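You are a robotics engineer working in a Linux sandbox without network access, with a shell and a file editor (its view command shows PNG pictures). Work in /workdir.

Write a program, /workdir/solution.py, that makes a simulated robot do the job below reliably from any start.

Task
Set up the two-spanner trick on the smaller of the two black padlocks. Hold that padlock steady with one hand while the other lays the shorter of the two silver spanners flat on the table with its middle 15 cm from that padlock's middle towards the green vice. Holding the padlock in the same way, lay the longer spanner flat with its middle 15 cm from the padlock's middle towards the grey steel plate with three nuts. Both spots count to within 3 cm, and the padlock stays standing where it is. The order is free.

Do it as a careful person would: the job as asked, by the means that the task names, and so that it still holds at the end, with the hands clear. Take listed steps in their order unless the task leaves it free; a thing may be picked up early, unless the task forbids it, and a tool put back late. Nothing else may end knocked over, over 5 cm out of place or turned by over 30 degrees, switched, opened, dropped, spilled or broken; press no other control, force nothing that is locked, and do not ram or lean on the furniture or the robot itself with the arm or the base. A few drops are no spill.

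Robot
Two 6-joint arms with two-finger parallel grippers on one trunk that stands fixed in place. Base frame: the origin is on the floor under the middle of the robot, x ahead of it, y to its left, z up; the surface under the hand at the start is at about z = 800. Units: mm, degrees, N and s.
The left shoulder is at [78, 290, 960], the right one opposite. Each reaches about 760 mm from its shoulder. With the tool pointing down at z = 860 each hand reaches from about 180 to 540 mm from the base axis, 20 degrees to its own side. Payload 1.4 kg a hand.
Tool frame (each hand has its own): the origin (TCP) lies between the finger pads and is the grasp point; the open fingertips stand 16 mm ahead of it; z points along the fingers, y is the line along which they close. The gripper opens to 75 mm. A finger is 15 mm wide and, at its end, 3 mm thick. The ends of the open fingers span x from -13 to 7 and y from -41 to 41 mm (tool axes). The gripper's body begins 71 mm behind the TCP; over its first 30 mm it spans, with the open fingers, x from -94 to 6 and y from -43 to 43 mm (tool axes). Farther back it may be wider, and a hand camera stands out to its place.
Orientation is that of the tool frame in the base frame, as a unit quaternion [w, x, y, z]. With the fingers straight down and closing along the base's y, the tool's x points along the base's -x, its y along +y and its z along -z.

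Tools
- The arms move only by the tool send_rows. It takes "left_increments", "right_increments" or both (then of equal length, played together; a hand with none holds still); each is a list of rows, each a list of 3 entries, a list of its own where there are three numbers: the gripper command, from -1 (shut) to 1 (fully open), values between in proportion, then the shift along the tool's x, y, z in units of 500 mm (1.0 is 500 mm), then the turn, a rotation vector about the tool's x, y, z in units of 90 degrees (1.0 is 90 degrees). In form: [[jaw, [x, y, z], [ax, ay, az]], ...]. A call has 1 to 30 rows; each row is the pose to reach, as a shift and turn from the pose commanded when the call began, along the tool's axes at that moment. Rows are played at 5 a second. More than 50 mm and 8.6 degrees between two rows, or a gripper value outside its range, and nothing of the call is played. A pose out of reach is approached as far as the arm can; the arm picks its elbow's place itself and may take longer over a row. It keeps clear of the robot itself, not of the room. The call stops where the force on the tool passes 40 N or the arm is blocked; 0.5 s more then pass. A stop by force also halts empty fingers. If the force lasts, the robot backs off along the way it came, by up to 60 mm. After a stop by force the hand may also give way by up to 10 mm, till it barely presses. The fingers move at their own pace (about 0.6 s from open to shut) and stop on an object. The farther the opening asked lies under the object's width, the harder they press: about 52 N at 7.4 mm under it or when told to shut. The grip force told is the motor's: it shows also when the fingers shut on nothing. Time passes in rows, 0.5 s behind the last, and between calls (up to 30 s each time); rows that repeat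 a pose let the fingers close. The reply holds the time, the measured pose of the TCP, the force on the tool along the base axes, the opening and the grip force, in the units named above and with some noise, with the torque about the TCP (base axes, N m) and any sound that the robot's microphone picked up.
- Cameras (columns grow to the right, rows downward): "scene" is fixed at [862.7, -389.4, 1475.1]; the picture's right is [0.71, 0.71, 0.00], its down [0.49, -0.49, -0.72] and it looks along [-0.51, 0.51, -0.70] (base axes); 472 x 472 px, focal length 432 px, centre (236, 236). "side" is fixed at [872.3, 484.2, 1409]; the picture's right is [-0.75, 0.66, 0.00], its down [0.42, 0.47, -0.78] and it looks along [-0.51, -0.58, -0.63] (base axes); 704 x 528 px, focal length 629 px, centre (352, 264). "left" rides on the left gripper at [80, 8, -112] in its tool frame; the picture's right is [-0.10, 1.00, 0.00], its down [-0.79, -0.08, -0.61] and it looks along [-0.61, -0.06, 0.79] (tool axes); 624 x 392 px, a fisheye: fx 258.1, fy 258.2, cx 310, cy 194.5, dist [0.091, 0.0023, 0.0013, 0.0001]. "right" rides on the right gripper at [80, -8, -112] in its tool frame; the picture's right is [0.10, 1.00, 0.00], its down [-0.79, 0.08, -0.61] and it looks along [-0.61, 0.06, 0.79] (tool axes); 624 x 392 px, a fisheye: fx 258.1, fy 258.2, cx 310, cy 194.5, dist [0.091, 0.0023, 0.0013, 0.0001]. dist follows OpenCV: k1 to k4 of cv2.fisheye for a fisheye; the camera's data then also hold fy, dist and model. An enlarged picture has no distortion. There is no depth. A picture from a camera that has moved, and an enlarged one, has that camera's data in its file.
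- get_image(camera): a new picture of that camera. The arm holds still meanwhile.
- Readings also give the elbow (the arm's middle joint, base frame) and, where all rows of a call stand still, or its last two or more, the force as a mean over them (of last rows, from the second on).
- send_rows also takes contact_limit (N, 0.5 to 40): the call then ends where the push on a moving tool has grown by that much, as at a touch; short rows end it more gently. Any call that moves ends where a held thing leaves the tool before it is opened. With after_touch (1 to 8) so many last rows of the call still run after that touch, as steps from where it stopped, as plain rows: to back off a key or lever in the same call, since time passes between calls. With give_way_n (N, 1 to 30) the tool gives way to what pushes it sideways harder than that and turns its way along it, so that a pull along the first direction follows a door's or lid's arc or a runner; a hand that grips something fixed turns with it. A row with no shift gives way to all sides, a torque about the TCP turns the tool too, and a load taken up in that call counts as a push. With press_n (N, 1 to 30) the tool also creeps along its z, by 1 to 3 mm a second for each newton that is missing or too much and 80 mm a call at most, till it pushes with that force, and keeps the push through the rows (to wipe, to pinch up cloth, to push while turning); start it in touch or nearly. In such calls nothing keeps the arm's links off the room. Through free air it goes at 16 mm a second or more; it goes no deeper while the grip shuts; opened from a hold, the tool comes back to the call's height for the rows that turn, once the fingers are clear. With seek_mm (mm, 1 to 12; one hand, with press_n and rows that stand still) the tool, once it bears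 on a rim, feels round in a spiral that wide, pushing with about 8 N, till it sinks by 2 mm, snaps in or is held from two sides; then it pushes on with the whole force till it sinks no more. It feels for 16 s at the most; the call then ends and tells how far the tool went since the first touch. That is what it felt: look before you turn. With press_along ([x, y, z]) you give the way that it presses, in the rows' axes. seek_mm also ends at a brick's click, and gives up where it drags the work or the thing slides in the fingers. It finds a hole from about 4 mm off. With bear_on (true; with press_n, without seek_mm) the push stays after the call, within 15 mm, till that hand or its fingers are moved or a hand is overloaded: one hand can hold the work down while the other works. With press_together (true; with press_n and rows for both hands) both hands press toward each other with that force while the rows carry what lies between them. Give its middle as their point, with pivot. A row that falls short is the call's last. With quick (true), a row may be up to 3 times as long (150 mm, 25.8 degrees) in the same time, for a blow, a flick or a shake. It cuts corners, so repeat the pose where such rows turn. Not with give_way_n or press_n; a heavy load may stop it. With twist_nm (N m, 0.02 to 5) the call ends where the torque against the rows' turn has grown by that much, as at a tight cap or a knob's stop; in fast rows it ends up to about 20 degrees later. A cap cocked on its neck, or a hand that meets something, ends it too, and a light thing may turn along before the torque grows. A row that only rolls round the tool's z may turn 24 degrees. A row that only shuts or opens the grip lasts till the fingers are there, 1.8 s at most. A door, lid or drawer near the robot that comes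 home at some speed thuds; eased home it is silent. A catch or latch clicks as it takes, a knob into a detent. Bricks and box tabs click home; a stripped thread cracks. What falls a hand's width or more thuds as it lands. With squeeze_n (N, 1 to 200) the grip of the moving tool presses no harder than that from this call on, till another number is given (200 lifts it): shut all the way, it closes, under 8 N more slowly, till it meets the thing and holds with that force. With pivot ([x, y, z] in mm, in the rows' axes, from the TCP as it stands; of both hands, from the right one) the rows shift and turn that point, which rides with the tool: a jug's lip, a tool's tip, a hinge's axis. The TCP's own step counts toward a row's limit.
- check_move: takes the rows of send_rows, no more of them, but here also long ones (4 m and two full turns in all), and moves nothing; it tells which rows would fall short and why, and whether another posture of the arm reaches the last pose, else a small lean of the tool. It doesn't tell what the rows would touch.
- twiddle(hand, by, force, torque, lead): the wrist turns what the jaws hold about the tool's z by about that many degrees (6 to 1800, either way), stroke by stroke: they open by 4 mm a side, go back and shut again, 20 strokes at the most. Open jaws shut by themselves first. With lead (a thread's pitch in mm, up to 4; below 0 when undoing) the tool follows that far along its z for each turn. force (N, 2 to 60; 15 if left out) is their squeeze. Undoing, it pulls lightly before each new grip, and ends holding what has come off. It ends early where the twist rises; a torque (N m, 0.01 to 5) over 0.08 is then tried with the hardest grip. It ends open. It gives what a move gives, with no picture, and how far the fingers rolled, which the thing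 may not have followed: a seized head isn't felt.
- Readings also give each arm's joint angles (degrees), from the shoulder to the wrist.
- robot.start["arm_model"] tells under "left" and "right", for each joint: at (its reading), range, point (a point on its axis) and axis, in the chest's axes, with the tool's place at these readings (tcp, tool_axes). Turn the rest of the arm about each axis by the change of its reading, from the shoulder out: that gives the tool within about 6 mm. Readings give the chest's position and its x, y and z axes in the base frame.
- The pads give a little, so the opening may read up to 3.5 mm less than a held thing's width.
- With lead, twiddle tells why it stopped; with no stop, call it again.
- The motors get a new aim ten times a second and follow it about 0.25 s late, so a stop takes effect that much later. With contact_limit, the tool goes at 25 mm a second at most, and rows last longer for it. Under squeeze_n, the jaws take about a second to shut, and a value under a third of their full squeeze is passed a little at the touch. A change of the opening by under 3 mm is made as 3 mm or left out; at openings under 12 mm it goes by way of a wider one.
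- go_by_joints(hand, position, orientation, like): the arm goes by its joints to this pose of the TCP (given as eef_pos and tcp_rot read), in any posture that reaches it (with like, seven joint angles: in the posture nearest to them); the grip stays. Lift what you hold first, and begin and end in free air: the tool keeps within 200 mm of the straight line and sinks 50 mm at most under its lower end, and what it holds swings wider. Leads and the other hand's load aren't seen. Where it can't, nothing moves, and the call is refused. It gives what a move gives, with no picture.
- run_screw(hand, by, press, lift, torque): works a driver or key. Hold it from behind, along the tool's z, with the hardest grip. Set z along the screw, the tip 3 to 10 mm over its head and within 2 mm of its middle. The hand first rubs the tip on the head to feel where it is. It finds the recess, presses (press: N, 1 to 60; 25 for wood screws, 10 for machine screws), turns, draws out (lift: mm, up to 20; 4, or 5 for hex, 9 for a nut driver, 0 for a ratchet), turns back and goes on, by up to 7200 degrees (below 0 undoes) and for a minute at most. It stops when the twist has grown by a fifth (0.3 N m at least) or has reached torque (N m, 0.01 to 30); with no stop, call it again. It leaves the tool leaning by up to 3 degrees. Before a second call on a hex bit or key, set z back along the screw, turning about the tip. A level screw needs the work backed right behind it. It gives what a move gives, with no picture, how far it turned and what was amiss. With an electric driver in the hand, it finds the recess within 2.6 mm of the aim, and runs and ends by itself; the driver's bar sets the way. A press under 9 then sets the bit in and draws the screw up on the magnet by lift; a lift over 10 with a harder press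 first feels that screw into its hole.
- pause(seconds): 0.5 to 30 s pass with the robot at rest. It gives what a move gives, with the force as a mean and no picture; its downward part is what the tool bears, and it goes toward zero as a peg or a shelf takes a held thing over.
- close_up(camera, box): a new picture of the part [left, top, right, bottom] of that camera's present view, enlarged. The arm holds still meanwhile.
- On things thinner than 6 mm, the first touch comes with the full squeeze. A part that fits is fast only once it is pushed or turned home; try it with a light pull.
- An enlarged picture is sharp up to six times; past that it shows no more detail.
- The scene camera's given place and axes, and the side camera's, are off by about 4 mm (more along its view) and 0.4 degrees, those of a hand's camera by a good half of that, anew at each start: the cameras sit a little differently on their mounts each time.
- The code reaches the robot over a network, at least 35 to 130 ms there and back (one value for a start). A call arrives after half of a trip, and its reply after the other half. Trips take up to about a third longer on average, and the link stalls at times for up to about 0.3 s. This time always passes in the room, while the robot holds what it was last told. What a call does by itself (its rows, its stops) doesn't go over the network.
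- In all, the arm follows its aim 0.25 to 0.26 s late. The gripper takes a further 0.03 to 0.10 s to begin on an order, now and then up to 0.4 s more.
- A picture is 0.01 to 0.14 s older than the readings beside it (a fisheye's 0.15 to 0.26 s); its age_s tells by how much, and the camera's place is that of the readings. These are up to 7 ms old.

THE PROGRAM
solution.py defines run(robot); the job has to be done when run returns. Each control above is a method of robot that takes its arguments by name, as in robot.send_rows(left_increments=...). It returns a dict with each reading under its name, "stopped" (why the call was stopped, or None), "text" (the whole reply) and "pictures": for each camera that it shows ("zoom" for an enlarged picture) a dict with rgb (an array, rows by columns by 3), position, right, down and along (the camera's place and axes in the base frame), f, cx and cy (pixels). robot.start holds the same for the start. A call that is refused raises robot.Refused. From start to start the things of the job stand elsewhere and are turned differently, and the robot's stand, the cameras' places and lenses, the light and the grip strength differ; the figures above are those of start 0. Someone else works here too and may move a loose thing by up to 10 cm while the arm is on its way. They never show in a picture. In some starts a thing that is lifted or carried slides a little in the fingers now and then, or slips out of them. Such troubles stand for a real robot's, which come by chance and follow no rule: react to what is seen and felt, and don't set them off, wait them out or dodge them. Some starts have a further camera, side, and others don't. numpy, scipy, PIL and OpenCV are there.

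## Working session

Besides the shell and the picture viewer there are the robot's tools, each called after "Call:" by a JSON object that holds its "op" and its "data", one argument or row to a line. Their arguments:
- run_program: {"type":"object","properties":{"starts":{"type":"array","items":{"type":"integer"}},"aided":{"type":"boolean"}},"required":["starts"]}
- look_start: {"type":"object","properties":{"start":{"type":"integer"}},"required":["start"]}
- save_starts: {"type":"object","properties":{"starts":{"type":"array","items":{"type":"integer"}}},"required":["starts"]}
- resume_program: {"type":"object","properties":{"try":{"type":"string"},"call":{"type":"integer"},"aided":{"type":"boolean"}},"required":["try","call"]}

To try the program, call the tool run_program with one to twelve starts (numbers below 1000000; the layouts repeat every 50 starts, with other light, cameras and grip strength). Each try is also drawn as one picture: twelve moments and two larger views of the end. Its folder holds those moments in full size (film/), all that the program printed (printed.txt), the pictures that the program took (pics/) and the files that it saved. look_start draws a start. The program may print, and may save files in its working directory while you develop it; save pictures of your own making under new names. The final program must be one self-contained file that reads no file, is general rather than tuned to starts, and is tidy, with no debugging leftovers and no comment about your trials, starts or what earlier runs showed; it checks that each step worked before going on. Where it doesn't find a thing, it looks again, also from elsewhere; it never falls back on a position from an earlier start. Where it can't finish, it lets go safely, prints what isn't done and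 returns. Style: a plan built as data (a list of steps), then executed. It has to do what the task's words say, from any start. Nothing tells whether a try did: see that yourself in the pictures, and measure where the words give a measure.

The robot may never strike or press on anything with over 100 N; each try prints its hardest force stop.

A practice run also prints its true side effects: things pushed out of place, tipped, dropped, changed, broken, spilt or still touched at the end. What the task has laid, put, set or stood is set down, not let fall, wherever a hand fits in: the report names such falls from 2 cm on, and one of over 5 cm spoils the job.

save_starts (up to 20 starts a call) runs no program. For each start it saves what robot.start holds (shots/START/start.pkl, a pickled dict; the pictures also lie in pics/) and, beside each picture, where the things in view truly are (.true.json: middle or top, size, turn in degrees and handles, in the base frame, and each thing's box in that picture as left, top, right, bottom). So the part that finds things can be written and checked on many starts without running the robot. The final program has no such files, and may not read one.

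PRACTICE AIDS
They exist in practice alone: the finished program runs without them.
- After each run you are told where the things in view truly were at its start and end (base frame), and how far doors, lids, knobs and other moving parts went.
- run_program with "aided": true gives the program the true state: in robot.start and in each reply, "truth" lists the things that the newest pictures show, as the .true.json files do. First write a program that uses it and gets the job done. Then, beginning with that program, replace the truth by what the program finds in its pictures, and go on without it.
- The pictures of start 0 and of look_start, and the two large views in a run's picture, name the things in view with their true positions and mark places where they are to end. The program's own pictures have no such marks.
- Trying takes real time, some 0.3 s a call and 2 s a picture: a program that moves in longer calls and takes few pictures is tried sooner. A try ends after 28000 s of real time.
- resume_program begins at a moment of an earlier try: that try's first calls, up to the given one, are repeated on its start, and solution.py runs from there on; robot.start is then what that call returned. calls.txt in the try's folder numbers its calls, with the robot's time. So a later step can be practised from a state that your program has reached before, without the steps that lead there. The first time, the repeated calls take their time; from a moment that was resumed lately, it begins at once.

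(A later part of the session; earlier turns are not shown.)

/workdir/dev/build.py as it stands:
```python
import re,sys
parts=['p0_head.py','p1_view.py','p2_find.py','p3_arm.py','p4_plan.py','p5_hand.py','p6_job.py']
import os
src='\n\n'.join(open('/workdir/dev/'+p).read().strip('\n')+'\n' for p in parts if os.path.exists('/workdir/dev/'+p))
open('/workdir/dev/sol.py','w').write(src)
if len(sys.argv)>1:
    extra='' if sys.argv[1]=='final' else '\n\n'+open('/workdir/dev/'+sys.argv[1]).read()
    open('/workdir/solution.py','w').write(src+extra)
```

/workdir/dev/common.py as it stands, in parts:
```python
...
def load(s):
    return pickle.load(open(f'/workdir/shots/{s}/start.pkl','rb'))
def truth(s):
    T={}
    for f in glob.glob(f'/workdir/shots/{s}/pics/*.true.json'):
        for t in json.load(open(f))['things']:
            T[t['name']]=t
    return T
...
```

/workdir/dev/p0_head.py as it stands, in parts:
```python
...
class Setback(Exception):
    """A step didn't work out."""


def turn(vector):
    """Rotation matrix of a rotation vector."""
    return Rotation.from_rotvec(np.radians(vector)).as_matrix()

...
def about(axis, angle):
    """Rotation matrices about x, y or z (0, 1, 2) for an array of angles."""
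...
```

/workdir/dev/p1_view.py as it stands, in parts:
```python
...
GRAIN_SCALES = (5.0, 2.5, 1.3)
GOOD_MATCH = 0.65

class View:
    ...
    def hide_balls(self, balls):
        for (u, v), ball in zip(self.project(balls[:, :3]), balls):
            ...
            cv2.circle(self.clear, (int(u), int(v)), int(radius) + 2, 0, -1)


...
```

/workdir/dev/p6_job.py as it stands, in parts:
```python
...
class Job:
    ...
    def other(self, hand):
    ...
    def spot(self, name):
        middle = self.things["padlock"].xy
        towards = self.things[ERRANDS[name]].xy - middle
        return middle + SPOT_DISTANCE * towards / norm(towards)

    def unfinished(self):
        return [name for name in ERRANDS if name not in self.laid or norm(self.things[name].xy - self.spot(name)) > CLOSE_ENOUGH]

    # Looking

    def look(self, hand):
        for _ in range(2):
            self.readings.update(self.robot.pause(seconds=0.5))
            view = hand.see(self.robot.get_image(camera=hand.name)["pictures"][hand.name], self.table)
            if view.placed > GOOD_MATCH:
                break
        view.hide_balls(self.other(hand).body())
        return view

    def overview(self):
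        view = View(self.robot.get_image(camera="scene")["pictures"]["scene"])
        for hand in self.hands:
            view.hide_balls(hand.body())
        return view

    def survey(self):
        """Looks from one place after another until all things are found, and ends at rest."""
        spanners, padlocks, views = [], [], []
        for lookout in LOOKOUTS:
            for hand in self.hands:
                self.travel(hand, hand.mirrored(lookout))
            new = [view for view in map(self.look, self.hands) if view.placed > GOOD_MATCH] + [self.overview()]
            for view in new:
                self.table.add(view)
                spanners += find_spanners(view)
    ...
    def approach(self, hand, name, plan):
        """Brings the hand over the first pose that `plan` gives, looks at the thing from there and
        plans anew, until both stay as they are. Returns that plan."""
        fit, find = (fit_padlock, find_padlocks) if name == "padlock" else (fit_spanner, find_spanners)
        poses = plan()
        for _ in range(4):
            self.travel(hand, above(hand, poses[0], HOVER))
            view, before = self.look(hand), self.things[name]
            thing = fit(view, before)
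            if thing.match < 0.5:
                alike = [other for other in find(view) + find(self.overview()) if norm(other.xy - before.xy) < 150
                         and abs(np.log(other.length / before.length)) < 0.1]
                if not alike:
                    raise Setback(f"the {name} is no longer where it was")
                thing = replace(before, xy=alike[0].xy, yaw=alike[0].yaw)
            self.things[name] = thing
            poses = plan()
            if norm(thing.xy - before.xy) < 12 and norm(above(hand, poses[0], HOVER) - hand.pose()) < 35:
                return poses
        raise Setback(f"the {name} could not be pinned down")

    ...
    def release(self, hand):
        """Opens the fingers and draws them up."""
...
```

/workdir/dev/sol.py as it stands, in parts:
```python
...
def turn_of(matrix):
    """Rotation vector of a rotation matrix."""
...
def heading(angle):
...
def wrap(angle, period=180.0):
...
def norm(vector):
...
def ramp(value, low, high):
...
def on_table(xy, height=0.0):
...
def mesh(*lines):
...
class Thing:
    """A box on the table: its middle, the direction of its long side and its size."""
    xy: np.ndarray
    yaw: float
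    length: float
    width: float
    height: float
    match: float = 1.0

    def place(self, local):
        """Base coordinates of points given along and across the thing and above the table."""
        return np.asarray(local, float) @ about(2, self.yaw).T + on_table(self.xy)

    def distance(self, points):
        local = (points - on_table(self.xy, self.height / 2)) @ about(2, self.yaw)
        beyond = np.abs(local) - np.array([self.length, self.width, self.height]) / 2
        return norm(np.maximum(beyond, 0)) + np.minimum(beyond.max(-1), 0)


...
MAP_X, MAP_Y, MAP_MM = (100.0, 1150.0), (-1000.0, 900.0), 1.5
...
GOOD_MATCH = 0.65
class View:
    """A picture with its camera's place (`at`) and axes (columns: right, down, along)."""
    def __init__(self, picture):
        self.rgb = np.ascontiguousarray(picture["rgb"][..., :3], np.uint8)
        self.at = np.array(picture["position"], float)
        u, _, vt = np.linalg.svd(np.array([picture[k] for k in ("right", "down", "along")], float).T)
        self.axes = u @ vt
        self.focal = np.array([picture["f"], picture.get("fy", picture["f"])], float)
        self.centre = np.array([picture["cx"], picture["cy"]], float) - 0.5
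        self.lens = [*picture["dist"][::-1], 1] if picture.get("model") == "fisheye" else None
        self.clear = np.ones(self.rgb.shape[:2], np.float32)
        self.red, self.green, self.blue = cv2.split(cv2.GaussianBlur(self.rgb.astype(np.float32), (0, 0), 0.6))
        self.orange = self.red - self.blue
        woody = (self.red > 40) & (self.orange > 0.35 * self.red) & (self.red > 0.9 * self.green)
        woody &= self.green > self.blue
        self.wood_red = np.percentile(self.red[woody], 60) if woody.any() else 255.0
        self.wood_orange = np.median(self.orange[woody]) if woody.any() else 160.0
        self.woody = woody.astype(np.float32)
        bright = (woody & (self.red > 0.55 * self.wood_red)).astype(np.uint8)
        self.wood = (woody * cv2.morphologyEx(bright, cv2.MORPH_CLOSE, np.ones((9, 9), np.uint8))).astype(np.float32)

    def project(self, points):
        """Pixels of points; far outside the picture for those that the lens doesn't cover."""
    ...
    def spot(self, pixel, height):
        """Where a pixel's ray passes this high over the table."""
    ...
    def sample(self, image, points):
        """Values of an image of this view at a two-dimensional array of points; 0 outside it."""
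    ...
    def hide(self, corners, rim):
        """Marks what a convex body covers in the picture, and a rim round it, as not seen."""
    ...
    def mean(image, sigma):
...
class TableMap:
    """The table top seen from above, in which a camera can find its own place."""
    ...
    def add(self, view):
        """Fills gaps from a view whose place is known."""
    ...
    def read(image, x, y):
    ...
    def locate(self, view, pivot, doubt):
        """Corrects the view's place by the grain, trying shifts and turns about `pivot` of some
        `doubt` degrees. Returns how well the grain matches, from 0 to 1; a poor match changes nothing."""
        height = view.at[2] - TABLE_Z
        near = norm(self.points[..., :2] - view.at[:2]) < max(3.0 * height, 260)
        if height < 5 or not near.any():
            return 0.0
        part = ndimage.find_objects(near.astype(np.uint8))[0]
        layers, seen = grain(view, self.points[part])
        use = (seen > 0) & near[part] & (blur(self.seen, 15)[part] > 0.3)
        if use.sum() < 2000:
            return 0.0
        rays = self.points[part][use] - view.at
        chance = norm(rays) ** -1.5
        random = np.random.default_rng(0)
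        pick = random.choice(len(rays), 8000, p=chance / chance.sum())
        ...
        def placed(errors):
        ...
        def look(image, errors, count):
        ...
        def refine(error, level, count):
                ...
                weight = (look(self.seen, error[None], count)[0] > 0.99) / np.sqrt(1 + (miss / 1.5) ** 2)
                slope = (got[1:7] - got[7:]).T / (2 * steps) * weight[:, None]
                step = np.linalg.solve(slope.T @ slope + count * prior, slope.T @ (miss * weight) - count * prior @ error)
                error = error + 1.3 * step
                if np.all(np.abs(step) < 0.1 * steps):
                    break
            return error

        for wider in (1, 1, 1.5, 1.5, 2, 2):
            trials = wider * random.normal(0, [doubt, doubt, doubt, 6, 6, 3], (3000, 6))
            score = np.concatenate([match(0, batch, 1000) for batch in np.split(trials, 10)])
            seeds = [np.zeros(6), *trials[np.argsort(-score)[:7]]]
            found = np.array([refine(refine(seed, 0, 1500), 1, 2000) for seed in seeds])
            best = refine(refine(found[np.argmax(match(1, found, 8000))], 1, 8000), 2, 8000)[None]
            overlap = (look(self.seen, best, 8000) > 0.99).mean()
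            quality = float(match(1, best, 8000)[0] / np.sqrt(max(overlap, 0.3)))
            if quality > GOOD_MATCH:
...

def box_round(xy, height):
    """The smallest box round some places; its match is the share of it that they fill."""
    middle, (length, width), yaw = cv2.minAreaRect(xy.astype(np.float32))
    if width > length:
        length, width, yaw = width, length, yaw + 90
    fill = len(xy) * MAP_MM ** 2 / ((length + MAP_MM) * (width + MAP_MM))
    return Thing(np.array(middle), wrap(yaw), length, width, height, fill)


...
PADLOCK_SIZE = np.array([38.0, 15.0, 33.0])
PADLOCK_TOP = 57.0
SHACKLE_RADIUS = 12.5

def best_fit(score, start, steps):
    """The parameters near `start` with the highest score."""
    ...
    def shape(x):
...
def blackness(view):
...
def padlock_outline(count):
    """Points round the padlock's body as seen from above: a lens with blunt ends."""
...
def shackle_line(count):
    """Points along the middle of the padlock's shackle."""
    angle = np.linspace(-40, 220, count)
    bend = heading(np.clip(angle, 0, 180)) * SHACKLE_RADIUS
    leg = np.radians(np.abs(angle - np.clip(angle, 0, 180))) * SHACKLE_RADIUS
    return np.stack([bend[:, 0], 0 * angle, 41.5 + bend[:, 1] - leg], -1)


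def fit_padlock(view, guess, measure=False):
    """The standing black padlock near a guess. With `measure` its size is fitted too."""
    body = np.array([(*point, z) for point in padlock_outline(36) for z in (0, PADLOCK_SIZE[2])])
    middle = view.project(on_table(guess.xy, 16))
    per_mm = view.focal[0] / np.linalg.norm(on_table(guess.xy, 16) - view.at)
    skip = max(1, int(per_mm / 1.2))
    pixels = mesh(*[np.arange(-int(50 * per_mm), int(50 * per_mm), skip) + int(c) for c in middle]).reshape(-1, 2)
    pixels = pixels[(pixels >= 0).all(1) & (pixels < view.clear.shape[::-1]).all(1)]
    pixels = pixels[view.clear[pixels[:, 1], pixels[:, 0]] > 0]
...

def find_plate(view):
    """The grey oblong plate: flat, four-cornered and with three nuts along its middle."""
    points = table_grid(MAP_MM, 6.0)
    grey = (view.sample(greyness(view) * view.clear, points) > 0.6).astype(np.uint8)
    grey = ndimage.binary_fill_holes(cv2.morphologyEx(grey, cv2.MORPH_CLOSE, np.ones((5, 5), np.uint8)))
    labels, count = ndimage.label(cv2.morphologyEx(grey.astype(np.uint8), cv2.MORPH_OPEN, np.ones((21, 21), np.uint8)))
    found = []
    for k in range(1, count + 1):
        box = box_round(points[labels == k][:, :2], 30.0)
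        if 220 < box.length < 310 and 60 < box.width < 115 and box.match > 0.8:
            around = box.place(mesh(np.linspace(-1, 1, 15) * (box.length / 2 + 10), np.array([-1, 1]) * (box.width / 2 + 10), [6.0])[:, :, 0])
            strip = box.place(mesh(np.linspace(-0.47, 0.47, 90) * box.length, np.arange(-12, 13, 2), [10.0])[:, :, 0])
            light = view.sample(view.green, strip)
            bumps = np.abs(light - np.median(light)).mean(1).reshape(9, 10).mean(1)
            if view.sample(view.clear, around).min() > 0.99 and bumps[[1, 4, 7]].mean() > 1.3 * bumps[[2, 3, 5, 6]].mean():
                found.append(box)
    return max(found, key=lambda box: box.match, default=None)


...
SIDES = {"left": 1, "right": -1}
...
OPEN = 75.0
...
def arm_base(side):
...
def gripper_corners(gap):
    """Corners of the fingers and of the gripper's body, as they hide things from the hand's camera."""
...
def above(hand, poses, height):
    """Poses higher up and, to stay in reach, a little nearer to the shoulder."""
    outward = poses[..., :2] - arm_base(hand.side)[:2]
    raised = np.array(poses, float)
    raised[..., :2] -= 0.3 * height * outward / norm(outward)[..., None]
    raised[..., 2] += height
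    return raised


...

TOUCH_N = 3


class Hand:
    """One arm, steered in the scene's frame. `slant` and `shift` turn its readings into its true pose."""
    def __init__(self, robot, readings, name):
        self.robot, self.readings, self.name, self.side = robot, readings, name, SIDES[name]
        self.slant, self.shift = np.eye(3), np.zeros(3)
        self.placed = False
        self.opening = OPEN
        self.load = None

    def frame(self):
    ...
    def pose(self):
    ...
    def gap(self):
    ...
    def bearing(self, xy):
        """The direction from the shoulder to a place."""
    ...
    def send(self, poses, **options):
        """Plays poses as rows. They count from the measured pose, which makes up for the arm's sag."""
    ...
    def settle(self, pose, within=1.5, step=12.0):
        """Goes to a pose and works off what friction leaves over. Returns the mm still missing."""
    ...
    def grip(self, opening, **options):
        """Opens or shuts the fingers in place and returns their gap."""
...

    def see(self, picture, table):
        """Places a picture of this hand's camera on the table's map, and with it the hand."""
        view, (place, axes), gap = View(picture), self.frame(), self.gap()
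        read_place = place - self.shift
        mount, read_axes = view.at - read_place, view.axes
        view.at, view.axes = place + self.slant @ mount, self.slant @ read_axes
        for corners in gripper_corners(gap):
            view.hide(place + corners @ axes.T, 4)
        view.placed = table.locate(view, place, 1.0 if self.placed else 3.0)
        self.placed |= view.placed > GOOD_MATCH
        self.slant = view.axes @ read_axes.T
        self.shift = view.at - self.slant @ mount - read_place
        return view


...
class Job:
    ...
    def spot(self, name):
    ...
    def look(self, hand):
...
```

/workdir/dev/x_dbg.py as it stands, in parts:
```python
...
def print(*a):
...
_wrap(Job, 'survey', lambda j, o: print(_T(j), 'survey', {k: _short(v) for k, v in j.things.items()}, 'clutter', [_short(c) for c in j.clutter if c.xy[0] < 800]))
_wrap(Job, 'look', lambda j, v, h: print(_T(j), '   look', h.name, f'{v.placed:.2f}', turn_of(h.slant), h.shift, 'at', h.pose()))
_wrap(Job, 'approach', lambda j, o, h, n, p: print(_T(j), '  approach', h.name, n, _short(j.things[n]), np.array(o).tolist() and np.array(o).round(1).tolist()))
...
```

View /workdir/dev/o.jpg

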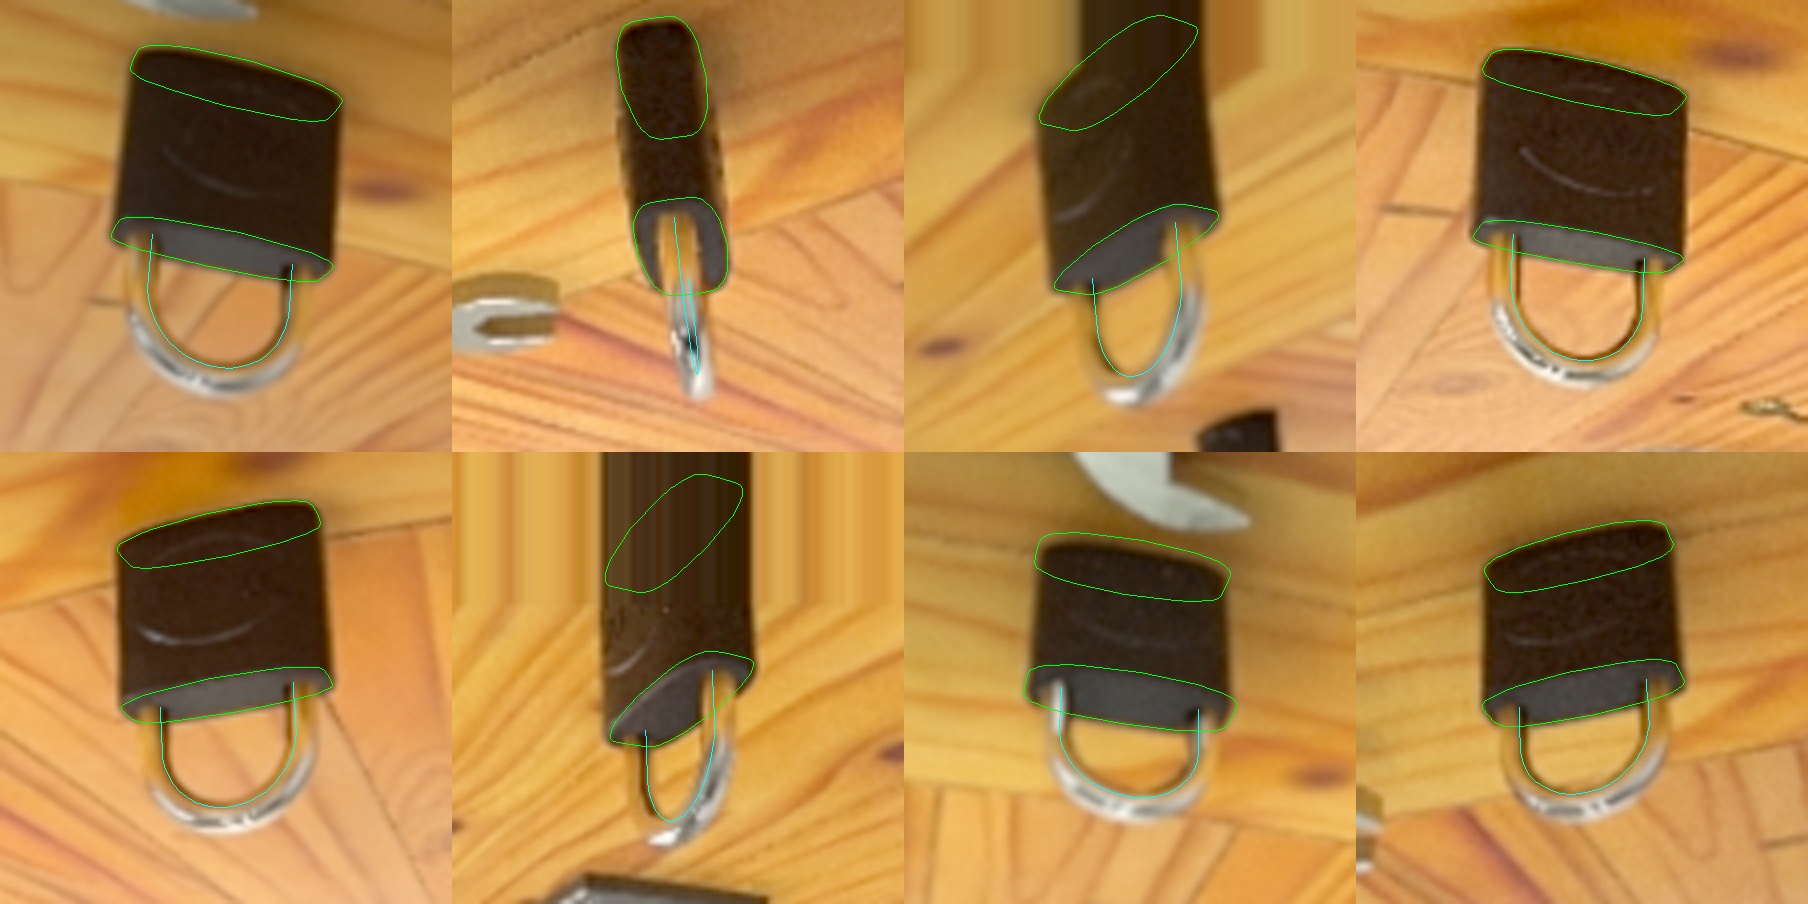

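```bash
cd /workdir/dev; mkdir -p bak1; cp p*.py bak1/; python3 - <<'E'
import re
def sub(path,old,new,count=1):
    s=open(path).read(); assert old in s,(path,old); open(path,'w').write(s.replace(old,new,count))
# Thing.rise
sub('p0_head.py','''    """A box on the table: its middle, the direction of its long side and its size."""''','''    """A box on the table, or `rise` over it: its middle, the direction of its long side and its size."""''')
sub('p0_head.py','''    match: float = 1.0
''','''    match: float = 1.0
    rise: float = 0.0
''')
sub('p0_head.py','+ on_table(self.xy)\n','+ on_table(self.xy, self.rise)\n')
s=open('p2_find.py').read()
a=s.index('def fit_padlock'); b=s.index('def find_plate')
new='''def fit_padlock(view, guess, *free):
    """The standing black padlock near a guess. Its xy is fitted, and what `free` names of its yaw,
    length and rise. The match is 0 where too little of it is in sight."""
    body = np.array([(*point, z) for point in padlock_outline(36) for z in (0, PADLOCK_SIZE[2])])
    middle = guess.place([0, 0, 16])
    per_mm = view.focal[0] / norm(middle - view.at)
    skip = max(1, int(per_mm / 1.2))
    pixels = mesh(*[np.arange(-int(50 * per_mm), int(50 * per_mm), skip) + int(c) for c in view.project(middle)]).reshape(-1, 2)
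    pixels = pixels[(pixels >= 0).all(1) & (pixels < view.clear.shape[::-1]).all(1)]
    pixels = pixels[view.clear[pixels[:, 1], pixels[:, 0]] > 0]
    black = blackness(view)[pixels[:, 1], pixels[:, 0]]
    if black.sum() < 20:
        return replace(guess, match=0.0)

    def padlock(x):
        return replace(guess, xy=x[:2], **dict(zip(free, x[2:])))

    def seen(x, local):
        return view.project(padlock(x).place(local * padlock(x).length / PADLOCK_SIZE[0])).astype(np.float32)

    def outside(x):
        hull = cv2.convexHull(seen(x, body))[:, 0]
        edges = np.roll(hull, -1, 0) - hull
        normals = np.stack([edges[:, 1], -edges[:, 0]], -1) / (norm(edges)[:, None] + 1e-9)
        return (pixels @ normals.T - (hull * normals).sum(1)).max(1) / per_mm

    def score(x):
        return weight @ ramp(outside(x), skip / per_mm, -skip / per_mm)

    weight = 2 * black - 1
    turned = [replace(guess, yaw=guess.yaw + more) for more in range(0, 180 if "yaw" in free else 1, 20)]
    x = max((np.array([*seed.xy, *(getattr(seed, name) for name in free)]) for seed in turned), key=score)
    steps = np.array([4, 4, *(10 if name == "yaw" else 4 for name in free)])
    for share in (1, 0.3):
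        x = best_fit(score, x, share * steps)
        unhidden = norm(pixels[:, None] - seen(x, shackle_line(16))).min(1) > 4.5 * per_mm
        weight = (2 * black - 1) * unhidden
    beyond, found = outside(x), padlock(x)
    inner, outer = unhidden & (beyond < -1), unhidden & (beyond > 1.5) & (beyond < 6)
    in_sight = (beyond < 0).sum() * skip ** 2 / (cv2.contourArea(cv2.convexHull(seen(x, body))) + 1)
    match = black[inner].mean() - black[outer].mean() if inner.any() and outer.any() and in_sight > 0.8 else 0.0
    scale = found.length / PADLOCK_SIZE[0]
    return replace(found, yaw=wrap(found.yaw), width=PADLOCK_SIZE[1] * scale, height=PADLOCK_TOP * scale, match=match)


def find_padlocks(view):
    """All black padlocks that stand in full sight, with wood round them."""
    black = (blackness(view) * view.clear > 0.7) & (view.blue < view.red + 20)
    labels, count = ndimage.label(cv2.morphologyEx(black.astype(np.uint8), cv2.MORPH_OPEN, np.ones((3, 3), np.uint8)))
    found = []
    for k in range(1, count + 1):
        pixels = np.argwhere(labels == k)[:, ::-1]
        xy = view.spot(pixels.mean(0), 16)
        area = len(pixels) * (norm(on_table(xy) - view.at) / view.focal[0]) ** 2
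        if 300 < area < 3000 and len(pixels) > 50 and MAP_X[0] < xy[0] < MAP_X[1] and MAP_Y[0] < xy[1] < MAP_Y[1]:
            fit = fit_padlock(view, Thing(xy, 0.0, *PADLOCK_SIZE), "yaw", "length")
            around = on_table(fit.xy + fit.length * heading(np.arange(0, 360, 10.0)), 16)
            if fit.match > 0.75 and 0.8 < fit.length / PADLOCK_SIZE[0] < 1.5 and view.sample(view.wood, around[None]).mean() > 0.5:
                found.append(fit)
    return found


'''
s=s[:a]+new+s[b:]
s=s.replace('SHACKLE_RADIUS = 12.5','SHACKLE_RADIUS = 13.5').replace('41.5 + bend','41 + bend')
s+='''

def find_fingertip(view, expected):
    """The pixel of a fingertip near the expected one, if it stands out against the wood."""
    u, v = expected.round().astype(int)
    orange = cv2.resize(view.orange[v - 16:v + 17, u - 16:u + 17], None, fx=4, fy=4, interpolation=cv2.INTER_CUBIC)
    labels, _ = ndimage.label(orange < 0.5 * np.median(orange[:24]))
    rows, cols = np.nonzero((labels > 0) & np.isin(labels, labels[-1]))
    if not len(rows) or not 16 < rows.min() < 100 or view.wood[v - 16:v - 10, u - 16:u + 17].mean() < 0.7:
        return None
    end = rows < rows.min() + 20
    if not 10 < end.sum() / 20 < 36 or np.ptp(cols[end]) > 44:
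        return None
    return (np.array([cols[end].mean(), rows[end].mean()]) - 1.5) / 4 + (u - 16, v - 16)
'''
open('p2_find.py','w').write(s)

# locate: accept by margin over rivals
s=open('p1_view.py').read()
a=s.index('        for wider in (1, 1, 1.5'); b=s.index('def box_round')
s=s[:a]+'''        found = np.zeros((0, 6))
        for attempt, wider in enumerate((1, 1, 1.5, 1.5, 2, 2)):
            trials = wider * random.normal(0, [doubt, doubt, doubt, 6, 6, 5], (3000, 6))
            score = np.concatenate([match(0, batch, 1000) for batch in np.split(trials, 10)])
            seeds = [np.zeros(6), *trials[np.argsort(-score)[:7]]]
            found = np.vstack([found, *(refine(refine(seed, 0, 1500), 1, 2000) for seed in seeds)])
            score = match(1, found, 8000)
            best = refine(refine(found[np.argmax(score)], 1, 8000), 2, 8000)[None]
            overlap = (look(self.seen, best, 8000) > 0.99).mean()
            quality = match(1, best, 8000)[0] / np.sqrt(max(overlap, 0.3))
            rival = score[norm((found - best) / steps) > 50].max(initial=0) / score.max()
            view.doubts = (quality, rival, attempt)
            if quality > GOOD_MATCH or (attempt > 1 and quality > 0.6 * GOOD_MATCH and rival < 0.8):
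                at, turns = placed(best)
                view.at, view.axes = at[0], turns[0] @ view.axes
                return True
        return False


'''+s[b:]
s=s.replace('''`doubt` degrees. Returns how well the grain matches, from 0 to 1; a poor match changes nothing."""''','''`doubt` degrees. Tells whether it found a place that matches well, or much better than all others."""''').replace('            return 0.0\n','            return False\n')
s=s.replace('''        self.clear = np.ones(''','''        self.placed = False
        self.clear = np.ones(''')
open('p1_view.py','w').write(s)

s=open('p5_hand.py').read()
a=s.index('    def see(')
s=s[:a]+'''    def gauge(self, view):
        """Learns from the fingertips in a picture how far the camera sits off its given place."""
        place, axes = self.readings[self.name + "_eef_pos"], self.slant.T @ self.frame()[1]
        tips = place + FINGERTIPS @ axes.T
        seen = [find_fingertip(view, pixel) for pixel in view.project(tips)]
        if self.gap() > OPEN - 0.5 and all(pixel is not None for pixel in seen):
            fit = optimize.least_squares(lambda error: (view.project(tips - axes @ error) - seen).ravel(), np.zeros(3))
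            if fit.cost < 0.3 and norm(fit.x) < 11:
                self.mount_errors.append(fit.x)

    def see(self, picture, table=None):
        """The view of this hand's camera. With the table's map it is placed on that, and so is the hand."""
        view, (place, axes) = View(picture), self.frame()
        self.gauge(view)
        read_place, read_axes = place - self.shift, view.axes
        mount = view.at - read_place + self.slant.T @ axes @ np.median(self.mount_errors or [np.zeros(3)], 0)
        view.at, view.axes = place + self.slant @ mount, self.slant @ read_axes
        for corners in gripper_corners(self.gap()):
            view.hide(place + corners @ axes.T, 4)
        view.placed = table is not None and table.locate(view, place, 1.0 if self.placed else 3.0)
        self.placed |= view.placed
        self.slant = view.axes @ read_axes.T
        self.shift = view.at - self.slant @ mount - read_place
        return view
'''
s=s.replace('TOUCH_N = 3\n','TOUCH_N = 3\nFINGERTIPS = np.array([[5.2, 39, 11.7], [5.2, -39, 11.7]])\n').replace('''        self.placed = False
''','''        self.placed, self.mount_errors = False, []
''')
open('p5_hand.py','w').write(s)
sub('p3_arm.py','''    """Poses higher up and, to stay in reach, a little nearer to the shoulder."""''','''    """Poses higher up and nearer to the shoulder, so that their place stays in reach and in sight."""''')
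sub('p3_arm.py','raised[..., :2] -= 0.3 * height * outward','raised[..., :2] -= (0.3 + 0.6 * ramp(poses[..., 4:5], 40, 65)) * height * outward')
s=open('p6_job.py').read()
s=s.replace('view.placed > GOOD_MATCH','view.placed')
open('p6_job.py','w').write(s)
E
python3 build.py; cat > t_loc2.py <<'E'
import sol
from sol import *
import pickle,time,sys,copy
np.set_printoptions(precision=1,suppress=True,linewidth=170)
for run in sys.argv[1:]:
  L=pickle.load(open(f'/workdir/runs/{run}/log.pkl','rb'))
  rd=dict(L[0][2]); H={n:Hand(None,rd,n) for n in SIDES}; table=TableMap(View(rd['pictures']['scene']))
  for i,(n,kw,r) in enumerate(L):
    rd.update(r)
    for c,p in r.get('pictures',{}).items():
        if c in H:
            h=H[c]; low=h.pose()[2]<960; t=time.time()
            v=h.see(p,table)
            if not low and i<25: table.add(v)
            d=getattr(v,'doubts',(0,0,9))
            if d[0]<0.75 or d[2]>0: print(run,i,c,v.placed,'q %.2f rival %.2f att %d'%d,turn_of(h.slant),h.shift,h.pose(),'%.1fs'%(time.time()-t))
  print({c:(len(h.mount_errors),np.median(h.mount_errors,0),np.std(h.mount_errors,0)) for c,h in H.items()})
E
(python3 t_loc2.py 010_start21 010_start7 010_start12 010_start8 > a.txt & python3 t_loc2.py 010_start31 010_start16 010_start2 009_start1 009_start0 > b.txt; wait); cat a.txt b.txt
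```

```text
010_start21 13 right True q 0.74 rival 0.00 att 0 [-0.  -1.   1.3] [-9.9  6.2  2.4] [630.   -6.6 906.6  10.8  52.4  -0.6] 0.3s
010_start21 38 left True q 0.66 rival 0.00 att 0 [ 2.9  2.7 -0.5] [ -9.8  13.5 -11.2] [645.7 167.1 836.6 -31.   35.1   2.7] 0.4s
010_start21 40 left True q 0.64 rival 0.00 att 2 [ 2.9  2.5 -0.6] [ -9.9  13.7 -11.3] [645.7 167.1 836.5 -31.1  35.4   2.9] 0.9s
010_start21 79 left True q 0.50 rival 0.00 att 2 [ 4.3  2.6 -0.1] [ -7.5  15.2 -12.7] [633.1  17.5 888.   -6.9  51.3   1.8] 0.9s
010_start21 81 left True q 0.47 rival 0.74 att 2 [ 4.3  2.1 -0.1] [ -7.   15.6 -13.5] [633.5  17.7 887.1  -6.9  51.8   1.8] 1.0s
010_start21 85 left True q 0.64 rival 0.00 att 2 [ 4.1  2.2 -0.1] [ -7.6  10.6 -15.7] [650.7   2.3 886.7 -27.2  52.6   1.2] 1.0s
010_start21 87 left True q 0.64 rival 0.00 att 2 [ 4.2  2.3 -0.1] [ -7.4  10.4 -15.8] [651.1   2.2 886.7 -27.2  52.5   1.3] 0.9s
010_start21 118 left True q 0.71 rival 0.31 att 0 [4.2 2.3 0.1] [ -7.1  14.1 -13.6] [622.4  14.7 882.7 -26.2  46.4   2.4] 0.5s
{'left': (7, array([-0.6,  0.1, -2.3]), array([0.4, 0.2, 0.3])), 'right': (5, array([2.2, 0.9, 1.7]), array([0.2, 0.2, 0.2]))}
{'left': (8, array([0.1, 2.2, 0.4]), array([0.3, 0.2, 0.2])), 'right': (13, array([ 2.9, -2.2, -4.2]), array([0.3, 0.2, 0.3]))}
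{'left': (12, array([-4.1, -3.3,  3.2]), array([0.2, 0.2, 0.3])), 'right': (11, array([-2.5,  1. ,  0.9]), array([0.2, 0.2, 0.2]))}
{'left': (4, array([-2.2,  0.6, -1.1]), array([0.1, 0.1, 0.2])), 'right': (3, array([ 0.6,  0.1, -0.7]), array([0. , 0.1, 0.2]))}
{'left': (4, array([-4.5, -1.9,  0.2]), array([0.4, 0.2, 0.2])), 'right': (5, array([-1.6, -0.3,  0.7]), array([0. , 0.2, 0.1]))}
{'left': (6, array([-3.9,  0.5,  4.6]), array([0.4, 0.4, 0.1])), 'right': (5, array([ 2.4,  2.1, -1.7]), array([0.1, 0.1, 0.1]))}
{'left': (6, array([-3.1,  0.4,  2.7]), array([0.3, 0.1, 0.1])), 'right': (3, array([-2.9,  2.3, -0.5]), array([0.1, 0.1, 0.3]))}
{'left': (6, array([-0.5, -1.7,  0.5]), array([0.2, 0.1, 0.1])), 'right': (6, array([-0.6,  1.8,  0.6]), array([0.1, 0.2, 0.2]))}
{'left': (8, array([-3.8,  1.1,  2.7]), array([0.4, 0.2, 0.4])), 'right': (4, array([-1.2,  0.4,  0.3]), array([0.4, 0.2, 0.1]))}
```

```bash
cd /workdir/dev
cat > t_loc3.py <<'E'
import sol
from sol import *
import pickle,time,sys,copy
np.set_printoptions(precision=2,suppress=True,linewidth=170)
out=[]
for run in sys.argv[1:]:
  L=pickle.load(open(f'/workdir/runs/{run}/log.pkl','rb'))
  rd=dict(L[0][2]); H={n:Hand(None,rd,n) for n in SIDES}; table=TableMap(View(rd['pictures']['scene']))
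  for i,(n,kw,r) in enumerate(L):
    rd.update(r)
    for c,p in r.get('pictures',{}).items():
        if c in H:
            h=H[c]; low=h.pose()[2]<960
            if not low and i>25: continue
            v=h.see(p,table)
            if not low: table.add(v); continue
            for d in ([-90,0,0],[0,120,0]):
                g=copy.copy(h); g.shift=h.shift+d; v=g.see(p,table); out.append((v.placed,*v.doubts[:2],norm(g.shift-h.shift)))
out=np.array(out,float); print(len(out),'accepted',out[:,0].sum()); print(out[out[:,0]>0]); print(np.percentile(out[:,1],[50,90,100]))
E
(python3 t_loc3.py 010_start21 010_start7 > a.txt & python3 t_loc3.py 010_start31 010_start16 010_start2 010_start12 > b.txt; wait); cat a.txt b.txt
```

```text
46 accepted 1.0
[[ 1.    0.44  0.79 87.43]]
[0.24 0.32 0.44]
52 accepted 1.0
[[  1.     0.39   0.   118.65]]
[0.25 0.33 0.39]
```

```bash
cd /workdir/dev; python3 - <<'E'
def sub(path,old,new,count=1):
    s=open(path).read(); assert old in s,(path,old); open(path,'w').write(s.replace(old,new,count))
sub('p1_view.py','GOOD_MATCH = 0.65','GOOD_MATCH, FAIR_MATCH = 0.65, 0.46')
sub('p1_view.py','quality > 0.6 * GOOD_MATCH','quality > FAIR_MATCH')
sub('p0_head.py','''    """A step didn't work out."""
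''','''    """A step didn't work out."""


class Mishap(Setback):
    """A spanner was missed, lost or mislaid. The other hand may keep its hold while it is fetched anew."""
''')
s=open('p6_job.py').read()
a=s.index('    # Looking'); b=s.index('    def overview')
s=s[:a]+'''    # Looking

    def look(self, hand, locate=True):
        self.readings.update(self.robot.pause(seconds=0.5))
        view = hand.see(self.robot.get_image(camera=hand.name)["pictures"][hand.name], self.table if locate else None)
        view.hide_balls(self.other(hand).body())
        return view

    def align(self, hand, view, limit):
        """Corrects the hand's place, by `limit` at most, from where its camera sees the padlock."""
        padlock = self.things["padlock"]
        seen = fit_padlock(view, padlock, "rise")
        error = on_table(padlock.xy) - on_table(seen.xy, seen.rise)
        if seen.match < 0.5 or norm(error) > limit:
            raise Setback("the padlock is no longer where it was")
        hand.shift = hand.shift + error
        return error

'''+s[b:]
s=s.replace('''        fit, find = (fit_padlock, find_padlocks) if name == "padlock" else (fit_spanner, find_spanners)
''','''        fit, find = (lambda *a: fit_padlock(*a, "yaw", "length"), find_padlocks) if name == "padlock" else (fit_spanner, find_spanners)
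''')
open('p6_job.py','w').write(s)
E
cat > x_exp2.py <<'E'
exec(open('/workdir/dev/x_dbg.py').read()) if False else None
E
python3 - <<'E'
dbg=open('/workdir/dev/x_dbg.py').read().replace("{v.placed:.2f}","{v.placed} {getattr(v,\"doubts\",[0])[0]:.2f}").replace("lambda j, v, h:","lambda j, v, h, *a:")
open('/workdir/dev/x_dbg.py','w').write(dbg)
exp='''
TRIALS=[('body',20,0),('body',30,0),('body',40,0),('legs',20,0),('legs',30,0),('legs',40,0),('leg',35,3),('leg',35,5),('body',50,0)]
def experiment(robot):
    j=Job(robot); j.survey()
    hand=min(j.hands,key=lambda h:norm(j.things['padlock'].xy-arm_base(h.side)[:2]))
    def true():
        for t in robot.get_image(camera=hand.name)['truth']:
            if t['name']=='small padlock': return np.array([*t['centre'][:2],t['yaw'],t['tilt']])
        return np.zeros(4)
    for kind,skew,depth in TRIALS:
        def plan():
            p=j.things['padlock']; b=hand.bearing(p.xy); ends=b+wrap(p.yaw+90-b)
            yaw=ends+skew*np.sign(b-ends)
            if kind=='body': return [np.array([*p.xy,829,yaw,48,0])]
            if kind=='legs': return [np.array([*p.xy,852,yaw,58,0])]
            d=heading(p.yaw); d=d*np.sign(d@heading(yaw))
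            return [np.array([*(p.xy-SHACKLE_RADIUS*d+(depth-15.2)*heading(yaw)),848,yaw,58,0])]
        try:
            pose,=j.approach(hand,'padlock',plan)
            hand.settle(above(hand,pose,30),within=3); e1=j.align(hand,j.look(hand,False),12)
            hand.settle(pose); e2=j.align(hand,j.look(hand,False),12)
            hand.settle(pose,within=1.0)
            t0=true(); off=(hand.pose()[:3]-pose[:3])@about(2,pose[3])
            gap=hand.grip(0,squeeze_n=12); t1=true(); off2=(hand.pose()[:3]-pose[:3])@about(2,pose[3])
            hand.send([hand.pose()]*15); t2=true(); gap2=hand.gap()
            j.release(hand); t3=true()
            builtins.print(kind,skew,depth,'e',e1,e2,'off',off,off2,'gap',gap,gap2,'d',t1-t0,t2-t0,t3-t0)
        except Setback as e:
            builtins.print(kind,skew,e); j.release(hand)
_run=experiment
'''
open('/workdir/dev/x_exp2.py','w').write(dbg+exp)
E
python3 build.py x_exp2.py; python3 - <<'E'
import sys; sys.path.insert(0,'/workdir/dev')
from common import *
for s in range(50):
    T=truth(s); c=lambda n:np.array(T[n]['centre'][:2]); p=c('small padlock')
    out=[]
    for sd in (1,-1):
        d=p-[60,300*sd]; out+= [int(np.hypot(*d)),int(np.degrees(np.arctan2(d[1],d[0])))]
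    print(s,p.astype(int).tolist(),out,(c('seventeen millimetre spanner')-p).astype(int).tolist(),(c('nineteen millimetre spanner')-p).astype(int).tolist(),end=' | ' if s%2==0 else '\n')
E
```

```text
0 [663, 42] [655, -23, 693, 29] [-169, 161] [-231, -199] | 1 [497, -29] [547, -36, 514, 31] [-180, 97] [-123, -147]
2 [414, -148] [570, -51, 385, 23] [-203, 339] [-108, -76] | 3 [457, -45] [525, -40, 471, 32] [-144, 157] [-165, -179]
4 [428, -55] [511, -43, 442, 33] [-148, 353] [-93, -82] | 5 [577, -28] [612, -32, 584, 27] [-43, 351] [-40, -81]
6 [459, -124] [582, -46, 436, 23] [7, 327] [-110, -33] | 7 [576, -208] [724, -44, 524, 10] [-231, 216] [-109, -206]
8 [458, -288] [710, -55, 398, 1] [-91, 203] [-140, -187] | 9 [445, 37] [466, -34, 511, 41] [-136, 282] [-154, -109]
10 [467, 38] [484, -32, 529, 39] [-95, 94] [-134, -162] | 11 [593, 4] [609, -29, 613, 29] [-160, 125] [-187, -191]
12 [553, -273] [755, -49, 493, 3] [-128, 477] [-117, -10] | 13 [609, -69] [661, -33, 595, 22] [-195, 201] [-183, -245]
14 [573, -10] [599, -31, 589, 29] [-149, 88] [-130, -142] | 15 [605, -79] [663, -34, 588, 22] [-121, 247] [-116, -202]
16 [440, 73] [442, -30, 532, 44] [-62, 64] [-81, -414] | 17 [651, -51] [687, -30, 641, 22] [-58, 293] [-72, -73]
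18 [502, 37] [514, -30, 555, 37] [-64, 34] [-117, -183] | 19 [414, -109] [540, -49, 402, 28] [-53, 85] [-115, -380]
20 [623, -78] [678, -33, 605, 21] [-257, 107] [-200, -227] | 21 [659, -4] [671, -26, 668, 26] [-162, 314] [-44, -102]
22 [444, -96] [551, -45, 434, 27] [-43, 212] [-181, -262] | 23 [544, 6] [566, -31, 572, 32] [-242, 188] [-138, -175]
24 [577, -59] [629, -34, 570, 24] [-70, 138] [-119, -151] | 25 [487, -72] [566, -41, 484, 28] [50, 271] [-169, -116]
26 [382, -72] [492, -49, 394, 35] [-108, 325] [-22, -279] | 27 [643, -5] [657, -27, 653, 26] [-245, 153] [-334, -357]
28 [550, 13] [567, -30, 581, 32] [-47, 288] [-212, -237] | 29 [447, -24] [504, -39, 475, 35] [-155, 177] [-66, -140]
30 [415, -193] [607, -54, 370, 16] [-107, 177] [-87, -227] | 31 [701, 14] [701, -24, 713, 26] [-248, 191] [-209, -110]
32 [613, -99] [681, -35, 588, 19] [-300, 162] [-207, -309] | 33 [505, 34] [518, -30, 556, 36] [-129, 111] [-111, -196]
34 [679, -4] [689, -26, 686, 25] [-153, 59] [-175, -211] | 35 [505, -12] [543, -35, 530, 32] [-131, 37] [-184, -301]
36 [603, -31] [635, -31, 605, 26] [-192, 190] [-108, -395] | 37 [486, -15] [529, -36, 512, 33] [-100, 247] [-92, -246]
38 [602, -98] [672, -36, 578, 20] [-227, 313] [-66, -164] | 39 [617, -22] [643, -30, 622, 26] [-121, 126] [-268, -165]
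40 [472, 60] [476, -30, 547, 41] [-184, 8] [-152, -197] | 41 [620, -13] [641, -29, 629, 27] [-308, 103] [-119, -101]
42 [543, -52] [597, -36, 542, 27] [-106, 243] [-136, -145] | 43 [498, -113] [602, -43, 476, 23] [-141, 185] [-41, -74]
44 [613, -79] [670, -34, 595, 21] [-235, 166] [-195, -445] | 45 [609, -14] [632, -29, 619, 27] [-217, 69] [-117, -127]
46 [568, -216] [724, -45, 514, 9] [-216, 257] [-290, -134] | 47 [593, -87] [658, -35, 573, 21] [-86, 230] [-154, -185]
48 [495, -130] [611, -44, 467, 21] [-222, 234] [-99, -405] | 49 [349, 3] [414, -45, 418, 46] [-32, 234] [-14, -282]
```

Call:
{"op": "run_program", "data": {
  "starts": [44],
  "aided": true
}}

```text
start 44: the program ran to its end; ended at 341 s after 262 calls; force stops 0; side effects: padlock was pushed out of place; picture: runs/011_start44/film.png
truly, at the start (base frame, mm): small padlock middle [613.0, -79.0, 816.0], turned -90.0 degrees; seventeen millimetre spanner middle [378.0, 87.0, 803.0], turned -90.0 degrees; wooden table top top [675.0, -150.0, 800.0], turned -90.0 degrees; nineteen millimetre spanner middle [418.0, -524.0, 804.0], turned -90.0 degrees; small padlock shackle middle [613.0, -78.0, 844.0], slid to 0.1 (shut 0.0, open 8.0); large lock nut middle [570.0, -505.0, 813.0], turned -90.0 degrees; big padlock shackle middle [712.0, -384.0, 852.0], slid to 0.1 (shut 0.0, open 11.0); blue padlock shackle middle [632.0, 229.0, 809.0], slid to 0.1 (shut 0.0, open 9.0); small lock nut middle [570.0, -590.0, 812.0], turned -90.0 degrees; big padlock middle [713.0, -385.0, 819.0], turned -82.0 degrees
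truly, at the end (base frame, mm): small padlock middle [609.0, -85.0, 816.0], turned 164.0 degrees; seventeen millimetre spanner middle [378.0, 87.0, 803.0], turned -90.0 degrees; wooden table top top [675.0, -150.0, 800.0], turned -90.0 degrees; nineteen millimetre spanner middle [418.0, -524.0, 804.0], turned -90.0 degrees; small padlock shackle middle [609.0, -85.0, 844.0], slid to 0.1 (shut 0.0, open 8.0); big padlock shackle middle [712.0, -384.0, 852.0], slid to 0.1 (shut 0.0, open 11.0); big padlock middle [713.0, -385.0, 819.0], turned -82.0 degrees; blue padlock shackle middle [632.0, 229.0, 809.0], slid to 0.1 (shut 0.0, open 9.0); small padlock key middle [839.0, 118.0, 801.0], turned -20.0 degrees; blue padlock middle [662.0, 242.0, 809.0], turned -65.0 degrees; big padlock key middle [810.0, 169.0, 801.0], turned 20.0 degrees; blue padlock key middle [681.0, 250.0, 809.0], turned -65.0 degrees; large lock nut middle [570.0, -505.0, 813.0], turned -90.0 degrees
truly, parts that move: small padlock shackle slides from 0 (shut) to 8 (open) mm: 0.1 at the start, 0.1 to 0.1 on the way, 0.1 at the end; big padlock shackle slides from 0 (shut) to 11 (open) mm: 0.1 at the start, 0.1 to 0.1 on the way, 0.1 at the end; blue padlock shackle slides from 0 (shut) to 9 (open) mm: 0.1 at the start, 0.1 to 0.1 on the way, 0.1 at the end
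body 20 0 e [ 1.7  1.5 -1.3] [-0.6  1.3  0.4] off [-0.3  0.8 -0.2] [-1.4  0.2 -2.2] gap 37.1 37.1 d [0. 1. 0. 0.] [0. 1. 0. 0.] [0. 1. 0. 0.]
body 30 the right arm was stopped: stopped in row 4 (right hand): the held thing left the tool; the commanded pose is now the measured one
body 40 0 e [-0.2  0.6 -1.3] [-1.4  1.3  0.3] off [-0.   0.7 -0.6] [-0.2  0.4 -2.3] gap 15.0 15.0 d [ -2.   0. 308.   0.] [ -2.   0. 308.   0.] [ -2.   0. 308.   0.]
legs 20 0 e [ 0.1 -0.5 -1. ] [ 1.8 -0.9 -0.4] off [ 0.5 -0.8  0.1] [ 2.9 -0.5  1.3] gap 4.9 4.9 d [  -4.   -6. -289.    1.] [  -4.   -6. -288.    0.] [  -4.   -6. -288.    0.]
legs 30 0 e [-0.6  2.5 -1.1] [ 0.7 -1.2 -0.8] off [0.2 0.4 2.3] [1.6 0.1 3.4] gap 5.3 5.3 d [  3.  -1. 299.   0.] [  3.  -1. 299.   0.] [  3.  -1. 299.   0.]
legs 40 0 e [ 0.9 -0.4 -1. ] [ 2.4  0.1 -1.1] off [-1.2  0.5 -2. ] [ 0.2 -0.   0.4] gap 5.3 5.3 d [   1.    1. -309.    0.] [   1.    1. -309.    0.] [   1.    1. -309.    0.]
leg 35 3 e [-1.9  2.5 -0.4] [ 1.1 -0.4 -1.2] off [1.  0.8 1.3] [1.  1.4 2.9] gap 5.3 5.3 d [  5.  -1. -26.  10.] [  5.  -2. -26.  10.] [  4.   1. -25.   0.]
leg 35 5 e [-0.2 -1.6 -0.9] [ 1.4  0.5 -0.4] off [ 0.3  0.2 -0.2] [-0.5  0.4  0.5] gap 4.9 4.9 d [ 2.  5. 13. 10.] [ 2.  5. 13. 10.] [ 4.  3. 12.  0.]
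body 50 0 e [-0.7  1.7 -0.5] [ 0.2 -0.4 -1. ] off [0.3 0.7 2. ] [-0.2 -0.4  0.6] gap 15.0 15.0 d [ -2.   0. 319.   0.] [ -2.   0. 319.   0.] [ -2.   0. 319.   0.]
```

```bash
cd /workdir/dev
python3 - <<'E'
import pickle,numpy as np,cv2
L=pickle.load(open('/workdir/runs/010_start21/log.pkl','rb'))
ims=[]
for i,c,box in ((79,'left',(0,100,200,300)),(85,'left',(20,100,220,300)),(98,'right',None)):
    a=L[i][2]['pictures'][c]['rgb']
    if box is None: box=(424,100,624,300) 
    a=a[box[1]:box[3],box[0]:box[2]]; a=(255*(a/255.)**0.5).astype(np.uint8)
    ims.append(cv2.resize(a,None,fx=3,fy=3,interpolation=cv2.INTER_CUBIC))
cv2.imwrite('o.jpg',np.hstack(ims)[:,:,::-1])
E
```

```text
(no output)
```

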